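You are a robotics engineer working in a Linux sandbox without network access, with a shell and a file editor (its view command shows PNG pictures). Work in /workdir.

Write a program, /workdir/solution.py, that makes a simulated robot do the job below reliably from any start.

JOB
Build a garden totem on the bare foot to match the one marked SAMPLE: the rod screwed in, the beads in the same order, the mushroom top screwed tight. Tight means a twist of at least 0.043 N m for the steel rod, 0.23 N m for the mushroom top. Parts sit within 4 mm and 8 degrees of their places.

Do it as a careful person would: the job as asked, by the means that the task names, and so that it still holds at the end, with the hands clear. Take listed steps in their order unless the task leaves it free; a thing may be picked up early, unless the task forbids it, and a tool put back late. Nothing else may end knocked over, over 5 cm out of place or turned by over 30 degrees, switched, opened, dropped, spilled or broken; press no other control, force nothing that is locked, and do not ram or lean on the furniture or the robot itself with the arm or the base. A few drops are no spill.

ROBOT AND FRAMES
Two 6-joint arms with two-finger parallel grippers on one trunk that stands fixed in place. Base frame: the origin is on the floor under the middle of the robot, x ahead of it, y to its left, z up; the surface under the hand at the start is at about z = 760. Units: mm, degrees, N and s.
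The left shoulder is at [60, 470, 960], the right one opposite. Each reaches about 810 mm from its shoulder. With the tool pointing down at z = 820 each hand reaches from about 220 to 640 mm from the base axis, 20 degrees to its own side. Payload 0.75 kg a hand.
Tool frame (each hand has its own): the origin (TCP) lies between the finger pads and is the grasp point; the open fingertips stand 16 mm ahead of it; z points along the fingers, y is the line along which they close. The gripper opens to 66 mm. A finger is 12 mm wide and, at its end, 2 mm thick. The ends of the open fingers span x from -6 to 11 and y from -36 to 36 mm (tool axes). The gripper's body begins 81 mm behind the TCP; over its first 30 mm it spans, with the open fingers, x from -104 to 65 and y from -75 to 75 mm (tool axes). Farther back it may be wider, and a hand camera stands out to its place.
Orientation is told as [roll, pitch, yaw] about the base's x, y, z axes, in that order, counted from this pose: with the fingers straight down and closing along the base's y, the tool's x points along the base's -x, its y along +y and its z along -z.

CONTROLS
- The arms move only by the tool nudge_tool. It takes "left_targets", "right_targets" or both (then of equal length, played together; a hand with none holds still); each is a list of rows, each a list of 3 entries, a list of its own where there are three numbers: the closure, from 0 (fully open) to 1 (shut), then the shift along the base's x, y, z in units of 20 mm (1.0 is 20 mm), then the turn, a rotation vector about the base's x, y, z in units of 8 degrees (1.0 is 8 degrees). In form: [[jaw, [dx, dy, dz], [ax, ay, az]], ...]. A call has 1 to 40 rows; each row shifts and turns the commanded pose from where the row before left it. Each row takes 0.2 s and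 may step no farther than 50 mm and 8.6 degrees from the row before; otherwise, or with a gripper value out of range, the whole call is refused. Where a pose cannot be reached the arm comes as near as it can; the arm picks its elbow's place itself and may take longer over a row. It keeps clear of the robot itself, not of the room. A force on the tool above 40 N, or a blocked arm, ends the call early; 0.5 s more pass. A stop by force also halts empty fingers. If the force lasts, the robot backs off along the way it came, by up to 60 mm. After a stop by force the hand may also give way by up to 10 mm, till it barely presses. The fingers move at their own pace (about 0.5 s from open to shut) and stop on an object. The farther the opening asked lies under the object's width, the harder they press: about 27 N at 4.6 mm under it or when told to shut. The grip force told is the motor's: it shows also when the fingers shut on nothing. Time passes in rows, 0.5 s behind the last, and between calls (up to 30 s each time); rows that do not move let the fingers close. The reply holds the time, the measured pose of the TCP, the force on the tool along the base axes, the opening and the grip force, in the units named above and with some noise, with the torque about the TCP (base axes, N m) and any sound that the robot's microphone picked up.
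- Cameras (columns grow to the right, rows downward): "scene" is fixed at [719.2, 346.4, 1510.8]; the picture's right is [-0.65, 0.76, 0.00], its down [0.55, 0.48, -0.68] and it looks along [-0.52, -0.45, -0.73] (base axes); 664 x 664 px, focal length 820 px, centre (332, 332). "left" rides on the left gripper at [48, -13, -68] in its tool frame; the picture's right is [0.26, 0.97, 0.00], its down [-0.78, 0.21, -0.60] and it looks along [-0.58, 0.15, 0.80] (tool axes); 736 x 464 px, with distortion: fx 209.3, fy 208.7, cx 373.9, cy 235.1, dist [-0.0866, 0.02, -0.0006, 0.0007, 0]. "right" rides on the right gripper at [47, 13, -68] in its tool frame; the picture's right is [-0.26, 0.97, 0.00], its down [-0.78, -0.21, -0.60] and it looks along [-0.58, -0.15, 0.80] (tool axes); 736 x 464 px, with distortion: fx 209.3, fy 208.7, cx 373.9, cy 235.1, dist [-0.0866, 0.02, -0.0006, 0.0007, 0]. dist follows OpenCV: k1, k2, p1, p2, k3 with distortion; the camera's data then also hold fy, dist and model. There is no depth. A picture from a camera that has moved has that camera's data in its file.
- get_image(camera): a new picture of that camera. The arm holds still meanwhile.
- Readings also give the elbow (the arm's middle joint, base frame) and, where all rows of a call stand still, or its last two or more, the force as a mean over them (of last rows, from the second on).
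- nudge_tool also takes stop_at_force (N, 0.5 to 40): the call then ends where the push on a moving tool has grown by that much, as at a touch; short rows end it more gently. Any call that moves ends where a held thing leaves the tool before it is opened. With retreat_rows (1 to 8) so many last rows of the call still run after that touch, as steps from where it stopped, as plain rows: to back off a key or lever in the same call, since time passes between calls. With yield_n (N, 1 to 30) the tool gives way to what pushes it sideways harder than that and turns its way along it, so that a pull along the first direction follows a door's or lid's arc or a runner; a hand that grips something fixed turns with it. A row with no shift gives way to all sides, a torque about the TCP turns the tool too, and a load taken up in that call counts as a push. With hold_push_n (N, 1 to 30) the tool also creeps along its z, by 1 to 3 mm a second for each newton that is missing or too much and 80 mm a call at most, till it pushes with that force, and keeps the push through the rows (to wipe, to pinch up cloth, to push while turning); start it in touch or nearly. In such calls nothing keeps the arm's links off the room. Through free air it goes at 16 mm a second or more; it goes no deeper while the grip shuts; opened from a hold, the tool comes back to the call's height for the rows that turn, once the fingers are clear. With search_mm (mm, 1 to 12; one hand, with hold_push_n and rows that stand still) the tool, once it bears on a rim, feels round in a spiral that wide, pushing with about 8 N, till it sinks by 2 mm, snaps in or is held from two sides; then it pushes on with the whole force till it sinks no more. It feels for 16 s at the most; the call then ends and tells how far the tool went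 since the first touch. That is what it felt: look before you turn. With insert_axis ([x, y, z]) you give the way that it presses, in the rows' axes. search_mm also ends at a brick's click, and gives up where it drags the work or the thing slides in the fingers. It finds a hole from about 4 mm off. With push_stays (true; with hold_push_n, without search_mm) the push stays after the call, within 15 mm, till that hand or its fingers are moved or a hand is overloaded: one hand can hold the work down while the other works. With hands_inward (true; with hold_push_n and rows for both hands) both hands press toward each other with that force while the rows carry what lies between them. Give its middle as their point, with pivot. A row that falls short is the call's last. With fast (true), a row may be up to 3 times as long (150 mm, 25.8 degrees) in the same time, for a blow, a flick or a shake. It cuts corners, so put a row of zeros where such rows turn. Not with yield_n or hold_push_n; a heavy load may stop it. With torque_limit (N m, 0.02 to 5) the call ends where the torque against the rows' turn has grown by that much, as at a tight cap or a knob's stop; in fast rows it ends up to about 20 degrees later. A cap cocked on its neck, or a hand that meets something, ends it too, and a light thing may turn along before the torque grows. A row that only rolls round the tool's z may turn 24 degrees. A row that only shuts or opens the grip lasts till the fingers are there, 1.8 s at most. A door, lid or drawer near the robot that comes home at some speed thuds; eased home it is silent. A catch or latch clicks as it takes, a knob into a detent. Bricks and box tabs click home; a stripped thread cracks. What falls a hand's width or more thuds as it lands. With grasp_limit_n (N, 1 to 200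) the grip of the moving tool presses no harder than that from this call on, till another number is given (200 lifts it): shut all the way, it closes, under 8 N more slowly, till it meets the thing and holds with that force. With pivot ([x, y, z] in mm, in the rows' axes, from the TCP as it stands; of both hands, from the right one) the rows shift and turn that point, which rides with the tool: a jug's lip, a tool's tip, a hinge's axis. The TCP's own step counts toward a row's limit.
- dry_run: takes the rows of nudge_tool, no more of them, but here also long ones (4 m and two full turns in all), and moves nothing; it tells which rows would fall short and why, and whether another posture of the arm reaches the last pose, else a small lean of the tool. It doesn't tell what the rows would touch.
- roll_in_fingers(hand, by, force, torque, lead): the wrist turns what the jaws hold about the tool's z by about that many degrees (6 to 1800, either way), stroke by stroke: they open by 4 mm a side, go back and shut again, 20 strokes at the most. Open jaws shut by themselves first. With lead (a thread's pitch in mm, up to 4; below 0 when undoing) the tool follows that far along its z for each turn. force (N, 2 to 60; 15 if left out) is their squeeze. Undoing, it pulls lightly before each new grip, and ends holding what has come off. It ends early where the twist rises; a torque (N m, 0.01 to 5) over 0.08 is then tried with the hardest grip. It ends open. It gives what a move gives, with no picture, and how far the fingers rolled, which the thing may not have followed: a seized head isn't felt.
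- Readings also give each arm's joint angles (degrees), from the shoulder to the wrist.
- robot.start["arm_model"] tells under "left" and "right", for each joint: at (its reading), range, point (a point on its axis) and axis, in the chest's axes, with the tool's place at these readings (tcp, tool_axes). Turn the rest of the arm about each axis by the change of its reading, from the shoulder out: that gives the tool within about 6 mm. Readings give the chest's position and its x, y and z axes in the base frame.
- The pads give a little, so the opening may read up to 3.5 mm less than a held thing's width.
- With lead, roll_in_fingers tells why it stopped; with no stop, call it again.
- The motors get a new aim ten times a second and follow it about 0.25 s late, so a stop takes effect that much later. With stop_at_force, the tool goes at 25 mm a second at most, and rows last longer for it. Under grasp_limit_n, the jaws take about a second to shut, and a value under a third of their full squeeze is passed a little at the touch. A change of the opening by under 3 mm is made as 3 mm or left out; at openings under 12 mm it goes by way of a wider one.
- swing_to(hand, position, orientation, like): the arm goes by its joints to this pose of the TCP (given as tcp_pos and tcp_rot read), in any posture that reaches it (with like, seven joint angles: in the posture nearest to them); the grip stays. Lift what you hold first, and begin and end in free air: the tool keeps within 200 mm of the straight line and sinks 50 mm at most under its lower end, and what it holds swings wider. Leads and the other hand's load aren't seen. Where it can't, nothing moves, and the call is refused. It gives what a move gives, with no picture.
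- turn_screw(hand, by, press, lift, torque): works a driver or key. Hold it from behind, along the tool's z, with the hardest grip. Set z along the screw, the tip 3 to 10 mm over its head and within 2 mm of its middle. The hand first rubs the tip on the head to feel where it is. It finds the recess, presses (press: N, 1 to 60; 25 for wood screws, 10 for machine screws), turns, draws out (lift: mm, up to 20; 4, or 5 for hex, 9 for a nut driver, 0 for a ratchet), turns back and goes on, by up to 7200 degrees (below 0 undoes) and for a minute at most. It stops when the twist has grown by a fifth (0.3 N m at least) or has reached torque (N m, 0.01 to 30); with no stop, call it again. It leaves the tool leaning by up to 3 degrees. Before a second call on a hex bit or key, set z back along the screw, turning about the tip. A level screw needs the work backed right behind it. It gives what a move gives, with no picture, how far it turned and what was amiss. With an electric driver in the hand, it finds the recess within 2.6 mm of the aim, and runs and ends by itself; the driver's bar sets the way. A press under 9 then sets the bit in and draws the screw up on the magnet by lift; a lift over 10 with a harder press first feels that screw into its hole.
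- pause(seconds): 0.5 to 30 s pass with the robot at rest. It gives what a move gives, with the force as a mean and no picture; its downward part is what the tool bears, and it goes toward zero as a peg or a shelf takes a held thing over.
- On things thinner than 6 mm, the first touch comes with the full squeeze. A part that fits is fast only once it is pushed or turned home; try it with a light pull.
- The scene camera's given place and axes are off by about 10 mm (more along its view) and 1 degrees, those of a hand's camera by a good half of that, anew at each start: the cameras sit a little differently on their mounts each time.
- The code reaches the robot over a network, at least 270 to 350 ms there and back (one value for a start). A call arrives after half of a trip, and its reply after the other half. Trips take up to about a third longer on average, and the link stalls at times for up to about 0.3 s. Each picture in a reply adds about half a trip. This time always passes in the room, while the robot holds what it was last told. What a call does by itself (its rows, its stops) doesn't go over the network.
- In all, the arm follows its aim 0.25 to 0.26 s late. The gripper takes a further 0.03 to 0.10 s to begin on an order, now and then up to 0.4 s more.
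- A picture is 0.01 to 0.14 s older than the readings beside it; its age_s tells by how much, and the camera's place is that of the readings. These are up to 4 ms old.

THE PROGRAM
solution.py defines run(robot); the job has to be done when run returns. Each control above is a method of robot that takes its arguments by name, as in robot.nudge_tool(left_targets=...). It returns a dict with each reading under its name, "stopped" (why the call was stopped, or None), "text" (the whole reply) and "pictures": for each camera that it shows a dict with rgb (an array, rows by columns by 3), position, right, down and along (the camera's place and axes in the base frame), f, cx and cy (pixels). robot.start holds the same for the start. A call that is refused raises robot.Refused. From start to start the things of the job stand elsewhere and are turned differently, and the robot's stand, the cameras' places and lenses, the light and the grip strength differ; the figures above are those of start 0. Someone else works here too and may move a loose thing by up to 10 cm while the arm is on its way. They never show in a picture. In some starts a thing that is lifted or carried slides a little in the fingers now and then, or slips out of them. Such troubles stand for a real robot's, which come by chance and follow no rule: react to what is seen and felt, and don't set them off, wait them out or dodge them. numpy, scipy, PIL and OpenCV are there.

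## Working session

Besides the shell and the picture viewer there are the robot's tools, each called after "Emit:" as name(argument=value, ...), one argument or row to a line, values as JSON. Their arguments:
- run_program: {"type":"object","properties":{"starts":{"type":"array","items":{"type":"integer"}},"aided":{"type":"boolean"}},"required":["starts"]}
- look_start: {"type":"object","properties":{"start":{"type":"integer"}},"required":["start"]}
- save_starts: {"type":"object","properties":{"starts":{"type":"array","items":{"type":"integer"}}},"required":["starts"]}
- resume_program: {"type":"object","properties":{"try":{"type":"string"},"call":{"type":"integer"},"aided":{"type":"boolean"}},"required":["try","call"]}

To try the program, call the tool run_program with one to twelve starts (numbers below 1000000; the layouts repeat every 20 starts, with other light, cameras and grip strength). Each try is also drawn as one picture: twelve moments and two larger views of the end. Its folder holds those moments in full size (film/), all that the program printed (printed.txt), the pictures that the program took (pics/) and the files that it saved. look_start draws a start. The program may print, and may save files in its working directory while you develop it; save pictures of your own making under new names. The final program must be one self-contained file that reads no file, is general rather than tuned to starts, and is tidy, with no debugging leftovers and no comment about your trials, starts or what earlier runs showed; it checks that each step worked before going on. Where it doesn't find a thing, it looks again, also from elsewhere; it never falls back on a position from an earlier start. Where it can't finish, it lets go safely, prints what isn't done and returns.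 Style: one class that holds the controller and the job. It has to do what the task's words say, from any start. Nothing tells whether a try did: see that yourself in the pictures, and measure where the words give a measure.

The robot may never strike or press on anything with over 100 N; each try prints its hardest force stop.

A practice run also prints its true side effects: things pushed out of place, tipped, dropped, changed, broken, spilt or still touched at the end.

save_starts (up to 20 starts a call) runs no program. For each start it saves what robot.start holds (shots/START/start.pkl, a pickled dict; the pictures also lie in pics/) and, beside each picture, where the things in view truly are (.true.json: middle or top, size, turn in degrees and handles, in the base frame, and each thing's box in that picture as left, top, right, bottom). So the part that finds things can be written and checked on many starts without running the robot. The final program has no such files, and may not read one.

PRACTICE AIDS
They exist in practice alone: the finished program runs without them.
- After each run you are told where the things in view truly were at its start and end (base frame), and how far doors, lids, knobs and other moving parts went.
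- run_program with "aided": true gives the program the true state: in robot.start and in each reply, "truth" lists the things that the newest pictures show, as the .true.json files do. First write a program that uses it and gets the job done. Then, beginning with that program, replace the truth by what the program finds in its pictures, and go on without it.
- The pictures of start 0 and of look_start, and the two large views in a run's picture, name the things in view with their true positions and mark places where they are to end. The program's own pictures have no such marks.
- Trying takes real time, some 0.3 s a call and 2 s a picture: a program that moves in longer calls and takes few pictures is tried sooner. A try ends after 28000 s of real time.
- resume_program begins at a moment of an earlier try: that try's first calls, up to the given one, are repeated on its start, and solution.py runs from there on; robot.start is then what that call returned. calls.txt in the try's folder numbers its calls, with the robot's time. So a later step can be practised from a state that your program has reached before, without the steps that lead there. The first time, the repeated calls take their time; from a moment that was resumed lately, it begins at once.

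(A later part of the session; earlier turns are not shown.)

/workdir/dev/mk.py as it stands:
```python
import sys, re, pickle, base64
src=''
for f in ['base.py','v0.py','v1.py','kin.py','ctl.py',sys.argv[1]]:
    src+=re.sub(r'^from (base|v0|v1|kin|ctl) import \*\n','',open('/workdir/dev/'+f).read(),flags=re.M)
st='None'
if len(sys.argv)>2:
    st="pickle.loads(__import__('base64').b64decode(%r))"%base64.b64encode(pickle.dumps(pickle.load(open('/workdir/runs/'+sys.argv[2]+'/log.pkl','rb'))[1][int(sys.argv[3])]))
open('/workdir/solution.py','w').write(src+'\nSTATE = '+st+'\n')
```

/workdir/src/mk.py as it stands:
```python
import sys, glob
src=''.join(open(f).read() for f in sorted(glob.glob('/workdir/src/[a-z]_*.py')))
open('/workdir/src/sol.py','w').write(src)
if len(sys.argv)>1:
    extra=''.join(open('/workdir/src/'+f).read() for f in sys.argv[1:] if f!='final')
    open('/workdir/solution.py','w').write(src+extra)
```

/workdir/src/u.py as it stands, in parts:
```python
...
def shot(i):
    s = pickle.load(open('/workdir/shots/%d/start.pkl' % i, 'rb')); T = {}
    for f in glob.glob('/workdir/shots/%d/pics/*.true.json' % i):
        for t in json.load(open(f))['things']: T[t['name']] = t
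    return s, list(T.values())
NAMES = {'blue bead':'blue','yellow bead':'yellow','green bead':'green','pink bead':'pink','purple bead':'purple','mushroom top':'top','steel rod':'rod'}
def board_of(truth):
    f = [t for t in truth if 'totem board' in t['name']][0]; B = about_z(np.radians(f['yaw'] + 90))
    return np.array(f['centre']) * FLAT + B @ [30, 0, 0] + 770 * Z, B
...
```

View /workdir/start0/pics/000_scene.png

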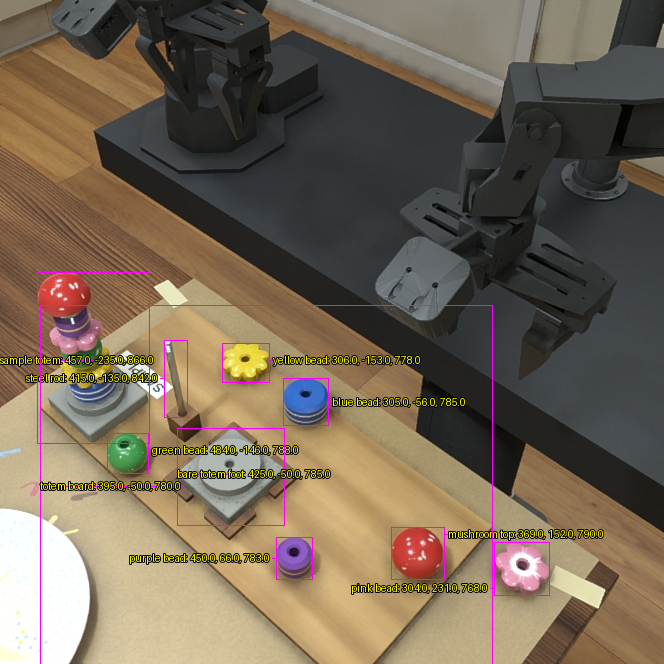

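```bash
cd /workdir/src; python3 mk.py; cat t0.py; python3 t0.py
```

```text
from u import *
for i in range(20):
    s,T=shot(i); o,B=board_of(T); P=things(T,o,B)
    print(i,o[:2].round(),int(np.degrees(heading(B[:,0]))),' '.join('%s(%d,%d,%d%s)'%(k[:2],*v.p, '' if v.tilt<2 else ' t%d'%v.tilt) for k,v in sorted(P.items()) if k!='rod'), '| reach', ' '.join('%d/%d'%tuple(np.linalg.norm((o+B@v.p-SHOULDER[h])[:2]) for h in SHOULDER) for k,v in sorted(P.items())), 'foot %d/%d'%tuple(np.linalg.norm((o-SHOULDER[h])[:2]) for h in SHOULDER))
0 [425. -50.] 0 bl(-120,-6,15) gr(59,-96,18) pi(-121,281,-2) pu(25,116,13) to(-56,202,20) ye(-119,-103,8) | reach 580/481 747/533 341/742 561/662 701/488 443/694 669/401 foot 635/556
1 [475. 100.] 0 bl(-127,-88,15) gr(-157,-241,10 t9) pi(51,280,-2) pu(-163,112,7 t90) to(-92,0,20) ye(-11,165,8) | reach 541/561 663/418 474/969 360/727 609/631 491/655 453/838 foot 555/705
2 [375. 100.] 0 bl(-113,-15,15) gr(-119,-192,18) pi(-27,226,8) pu(38,-91,13) to(78,83,20) ye(-121,108,8) | reach 434/590 595/425 321/846 580/595 547/572 486/762 326/705 foot 485/651
3 [425.  50.] 0 bl(-160,-86,10 t16) gr(35,-105,18) pi(-76,223,8) pu(-45,82,13) to(-46,144,20) ye(72,274,-2) | reach 545/479 660/576 349/797 465/681 617/561 421/736 460/906 foot 556/635
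4 [475.   0.] 0 bl(-95,-115,15) gr(-158,58,10 t14) pi(-91,275,-2) pu(-101,-44,13) to(-79,98,20) ye(72,184,8) | reach 666/477 485/587 378/812 602/529 687/558 501/659 564/815 foot 626/626
5 [475.   0.] 0 bl(-161,-138,10 t15) gr(-55,-188,18) pi(-58,248,4 t19) pu(-129,105,13) to(-110,-43,20) ye(74,191,8) | reach 658/418 750/457 420/801 463/642 687/558 596/524 562/822 foot 626/626
6 [ 375. -200.] 0 bl(-69,-117,15) gr(-54,-219,18) pi(-104,1,8) pu(-126,192,13) to(3,82,20) ye(-67,271,-2) | reach 824/289 926/265 701/343 514/499 814/356 668/474 469/595 foot 740/414
7 [525.  50.] 0 bl(-123,-115,15) gr(-109,-4,18) pi(25,291,-2) pu(-126,106,13) to(-50,96,20) ye(30,105,8) | reach 634/530 553/626 506/947 462/711 679/629 526/742 586/797 foot 626/697
8 [425. -50.] 0 bl(-111,123,15) gr(-129,-46,18) pi(-17,195,8) pu(61,184,13) to(-132,43,20) ye(-1,115,8) | reach 471/599 613/442 476/706 542/739 701/488 530/518 544/647 foot 635/556
9 [525.  50.] 0 bl(-86,-73,15) gr(-57,-173,18) pi(-18,126,8) pu(-163,-184,3) to(-86,20,20) ye(-150,110,5 t19) | reach 621/586 719/535 535/785 675/451 679/629 551/659 441/704 foot 626/697
10 [425. -50.] 0 bl(-119,-84,15) gr(45,-100,18) pi(-158,184,3 t16) pu(-9,173,13) to(-127,23,20) ye(0,251,3 t16) | reach 652/416 743/520 394/638 497/691 701/488 551/502 453/763 foot 635/556
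11 [525.   0.] 0 bl(-149,-123,13 t25) gr(-117,-205,18) pi(-89,148,8) pu(-86,23,13) to(15,128,20) ye(-10,275,-2) | reach 671/469 759/437 495/723 586/621 717/596 589/766 495/872 foot 661/661
12 [475. 100.] 0 bl(-152,115,12 t21) gr(-124,-205,18) pi(83,247,4 t19) pu(-45,-181,13) to(43,109,20) ye(-131,-4,8) | reach 366/733 644/466 512/956 663/536 609/631 527/819 469/633 foot 555/705
13 [619. -88.] 45 bl(-34,105,15) gr(-106,46,18) pi(-146,139,6 t24) pu(-166,-116,3) to(-95,290,10) ye(31,269,-2) | reach 685/631 750/564 666/519 921/554 874/688 508/593 521/711 foot 789/677
14 [525.  50.] 0 bl(-153,-82,11 t20) gr(-62,-259,8) pi(-88,88,8) pu(-121,-212,13) to(5,150,20) ye(-152,268,-2) | reach 591/537 789/480 502/715 719/461 679/629 542/818 347/847 foot 626/697
15 [425.  50.] 0 bl(-155,-165,11 t19) gr(52,-83,18) pi(40,210,8) pu(73,78,13) to(-116,-40,20) ye(-7,100,8) | reach 621/412 653/604 456/834 555/741 617/561 523/540 480/715 foot 556/635
16 [525.  50.] 0 bl(-133,-261,5) gr(-124,-93,18) pi(-93,25,8) pu(-172,35,3) to(17,151,20) ye(66,-82,8) | reach 757/421 615/546 542/659 483/627 679/629 551/826 730/688 foot 626/697
17 [475.  50.] 0 bl(-95,-59,15) gr(-105,-158,18) pi(-135,253,3 t15) pu(-109,48,13) to(-39,201,20) ye(87,101,6 t22) | reach 576/561 655/476 326/822 481/645 647/594 435/813 594/798 foot 590/665
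18 [425. -50.] 0 bl(-130,-30,15) gr(49,-91,18) pi(-76,261,-2) pu(-161,146,3) to(141,181,11 t131) ye(-60,105,8) | reach 598/455 738/528 388/739 426/601 701/488 609/785 515/607 foot 635/556
19 [619. -89.] 45 bl(-149,-142,12 t25) gr(-116,12,18) pi(-121,283,-2) pu(-161,87,3) to(18,215,20) ye(-8,98,8) | reach 944/580 787/559 521/566 721/504 875/687 575/689 692/657 foot 790/676
```

```bash
cd /workdir; cat dev/p11.py | head -60; for d in runs/015_start2[0-3]; do echo $d; cut -c1-230 $d/printed.txt | head -40; done | head -90
```

```text
up = np.array([0, 0, 1.]); GP = np.array([3, 0, 7.])
def main(s):
    foot = s.o * [1, 1, 0]; sam = foot + s.B @ [32, -185, 0]; rod = foot + s.B @ [-10, -85, 0]
    h = 'left'; s.go('right', (280, -470, 1100), orient(0, 0), step=40); s.look(h, False)
    names = ['blue', 'yellow', 'green', 'pink', 'purple', 'mushroom']; P = {n: s.true(n) for n in names}
    names = [n for n in names if P[n] and P[n].tilt < 3 and np.linalg.norm((P[n].p - SH[h])[:2]) < 575 and np.linalg.norm((P[n].p - rod)[:2]) > 120 and np.linalg.norm((P[n].p - sam)[:2]) > 170][:3]
    for name in names + ['rod']:
        b = s.true(name); p = b.p.copy(); a = np.degrees(np.arctan2(*(p - SH[h])[1::-1])); R = orient(a, 0); p[2] = b.z[0] + 12
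        if name == 'rod':
            if np.linalg.norm((p - SH[h])[:2]) > 690: break
            R = orient(a, 40); p[2] = 892
        else: s.follow(h, [(s.pose(h)[0] * [1, 1, 0] + up * 930, R)], step=40)
        s.grip(h, 66 if name != 'rod' else 30, False); s.follow(h, [(p * [1, 1, 0] + up * (930 if name != 'rod' else 970), R), (p + up * 60 - R @ GP, R)], step=40); s.look(h, False)
        c = s.true(name)
        if np.linalg.norm(c.p - b.p) > 3: print('MOVED', name, b.p, c.p, c.tilt); p[:2] = c.p[:2]; s.follow(h, [(p + up * 60 - R @ GP, R)])
        s.follow(h, [(p - R @ GP, R)], step=15); s.grip(h, 0, False); out = []
        def rel():
            t = s.true(name); a, A = s.pose(h); out.append('%s t%s y%d w%.1f' % ((t.p - a).round().astype(int), t.tilt, t.yaw, s.last[h + '_grip_width']))
        rel()
        for d in ((0, 0, 50), (-30, 30, 50), (-30, 30, 90), (0, 0, 90), (0, 0, 50), (0, 0, 1)):
            r = s.follow(h, [(p + d - R @ GP, R)], step=15); rel()
            if r['stopped']: s.look(h, False); s.sync(h); break
        print(len(s.log) - 1, name, ' | '.join(out)); s.grip(h, 66, False)
runs/015_start20
3 go [ 1.7  1.1  0.8 -0.  -0.  -0. ]  p [ 278.3 -471.1 1099.2] z [-0.001  0.    -1.   ] F [5.6, 0.4, 2.5] T [-0.09, -0.17, -0.03] w 65.9 0.1 
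16 pink [-3  0 -9] t1 y178 w48.2 | [-2  1 -9] t1 y178 w48.2 | [ -2  -1 -10] t1 y178 w48.2 | [-2  0 -9] t1 y178 w48.2 | [ -3   0 -10] t1 y178 w48.2 | [-3  0 -9] t1 y178 w48.2 | [-2  0 -9] t1 y178 w48.2
29 purple [-3  2 -5] t0 y-90 w32.2 | [-3  3 -6] t0 y-90 w32.2 | [-3  2 -5] t0 y-90 w32.2 | [-2  3 -5] t1 y-90 w32.2 | [-2  3 -5] t0 y-90 w32.2 | [-3  2 -5] t0 y-90 w32.2 | [-3  3 -6] t0 y-90 w32.2
42 mushroom [-2  2  1] t0 y-52 w46.9 | [-2  2  2] t0 y-52 w46.9 | [-2  1  2] t0 y-52 w46.9 | [-2  2  2] t0 y-52 w46.9 | [-2  3  1] t0 y-52 w46.9 | [-2  2  1] t0 y-53 w46.9 | [-1  1  1] t0 y-52 w46.9
runs/015_start21
3 go [ 1.2 -0.4 -1.  -0.   0.4  0.2]  p [ 278.8 -469.6 1101. ] z [ 0.007  0.    -1.   ] F [2.0, 0.7, -2.8] T [-0.09, -0.21, -0.03] w 66.0 0.1 
MOVED yellow [464. 265. 778.] [396. 267. 778.] 0
17 yellow [ -3   0 -10] t1 y46 w51.9 | [ -3   1 -10] t1 y46 w51.9 | [ -3   0 -10] t1 y46 w51.9 | [ -3   1 -10] t1 y46 w51.9 | [ -3   1 -10] t1 y46 w51.9 | [ -3   1 -10] t1 y46 w51.9 | [ -3   1 -10] t1 y46 w51.9
30 pink [ -2  -1 -11] t0 y-166 w49.1 | [ -2   0 -11] t0 y-165 w49.1 | [ -2   0 -10] t0 y-166 w49.1 | [ -2   0 -11] t0 y-165 w49.1 | [ -2   0 -11] t0 y-165 w49.1 | [ -2   0 -11] t0 y-165 w49.1 | [ -2   0 -11] t0 y-165 w49.1
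42 rod [  1  -3 -81] t7 y-91 w49.1 | [   7   -6 -105] t5 y-90 w49.1 | [  35  -36 -103] t5 y-90 w49.1 | [  36  -35 -145] t5 y-90 w49.1 | [   7   -4 -145] t5 y-90 w49.1 | [   5   -4 -103] t5 y-90 w49.1 | [  1  -3 -81] t7 y-90 w49.0
runs/015_start22
3 go [ 2.7 -1.2 -2.8 -0.1  0.7 -0.2]  p [ 277.3 -468.8 1102.8] z [ 0.012  0.002 -1.   ] F [4.9, 0.8, 1.9] T [-0.08, -0.22, -0.03] w 66.0 0.0 
16 blue [-2  4 -5] t0 y23 w49.2 | [-2  3 -5] t0 y23 w49.2 | [-2  4 -5] t0 y23 w49.2 | [-2  4 -6] t0 y23 w49.2 | [-2  3 -5] t0 y23 w49.2 | [-1  3 -5] t0 y23 w49.2 | [-1  3 -5] t0 y23 w49.2
29 yellow [  0   1 -11] t0 y34 w53.2 | [ -1   0 -12] t0 y34 w53.2 | [ -1   1 -12] t0 y32 w53.2 | [ -1   1 -12] t0 y32 w53.2 | [ -1   1 -12] t0 y32 w53.2 | [ -1   1 -12] t0 y32 w53.2 | [  0   1 -11] t0 y32 w53.2
42 pink [ -2  -1 -10] t0 y166 w48.2 | [ -2   0 -11] t0 y166 w48.2 | [ -3  -1 -12] t0 y166 w48.2 | [ -2  -1 -11] t0 y166 w48.2 | [ -3  -1 -11] t0 y166 w48.2 | [ -3  -1 -10] t0 y165 w48.2 | [ -2  -1 -10] t0 y165 w48.2
54 rod [  0  -2 -84] t8 y-91 w47.8 | [   7   -7 -103] t5 y-91 w47.8 | [  34  -36 -104] t5 y-91 w47.8 | [  35  -37 -146] t5 y-91 w47.8 | [   4   -5 -146] t5 y-91 w47.8 | [   4   -7 -105] t5 y-91 w47.8 | [  0  -2 -84] t7 y-91 w47.8
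   # 55 ["left hand out of reach, approached as far as the arm can: row 1 (row 1: the arm can't take that pose from this posture; short by 0.0 mm and 4.0 degrees)", 'heard: thud']
runs/015_start23
3 go [ 0.1  0.5 -2.1 -0.1  0.5  0. ]  p [ 279.9 -470.5 1102.1] z [ 0.008  0.002 -1.   ] F [2.3, 0.2, -3.1] T [-0.08, -0.2, -0.01] w 66.1 0.0 
16 yellow [ 22  -6 -21] t2 y-147 w0.0 | [ 26   1 -62] t0 y-147 w0.0 | [ 59 -29 -60] t0 y-147 w0.0 | [  57  -29 -100] t0 y-147 w0.0 | [  28    0 -102] t0 y-147 w0.0 | [ 28   0 -59] t0 y-147 w0.0 | [ 31   0 -12] t0 y-143 w0.0
29 pink [ -3   2 -10] t0 y-24 w48.2 | [ -2   2 -11] t0 y-23 w48.2 | [ -2   1 -11] t0 y-23 w48.2 | [ -1   2 -10] t0 y-23 w48.2 | [ -2   2 -11] t0 y-23 w48.2 | [ -1   1 -10] t0 y-23 w48.1 | [ -2   1 -10] t0 y-23 w48.1
42 purple [-2  1 -4] t0 y-90 w32.0 | [-1  1 -4] t0 y-90 w32.0 | [-2  1 -4] t0 y-90 w32.0 | [-1  2 -4] t0 y-90 w32.0 | [-1  1 -5] t0 y-90 w32.0 | [-1  2 -4] t0 y-90 w32.0 | [-2  1 -4] t0 y-90 w32.0
54 rod [ -4   3 -60] t6 y-103 w31.9 | [  -2    1 -105] t6 y-105 w31.9 | [  26  -29 -107] t6 y-105 w31.9 | [  28  -28 -147] t6 y-105 w31.9 | [  -3    1 -147] t6 y-105 w31.9 | [  -3    1 -107] t6 y-105 w31.9 | [ -5   2 -61] t6 y-105
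   # 55 ['heard: thud']
```

```bash
cd /workdir/src; python3 -c "
from u import *
for i in range(20):
    s,T=shot(i); o,B=board_of(T)
    print(i,[(t['name'],((np.array(t['centre'])-o)@B).round().astype(int).tolist(),[int(x) for x in t['size']]) for t in T if t['name'] not in NAMES and 'totem' not in t['name']])
"
```

```text
0 [('phone', [234, 233, -5], [153, 76, 10])]
1 []
2 []
3 []
4 []
5 [('phone', [234, 233, -5], [153, 76, 10])]
6 []
7 []
8 [('phone', [234, 233, -5], [153, 76, 10]), ('painted plate', [274, -68, 1], [224, 232, 21])]
9 []
10 [('phone', [234, 233, -5], [153, 76, 10])]
11 []
12 []
13 [('phone', [233, 233, -5], [153, 76, 10])]
14 []
15 [('phone', [234, 233, -5], [153, 76, 10]), ('painted plate', [274, -68, 1], [224, 232, 21])]
16 []
17 []
18 [('phone', [234, 233, -5], [153, 76, 10])]
19 [('phone', [234, 234, -5], [153, 76, 10])]
```

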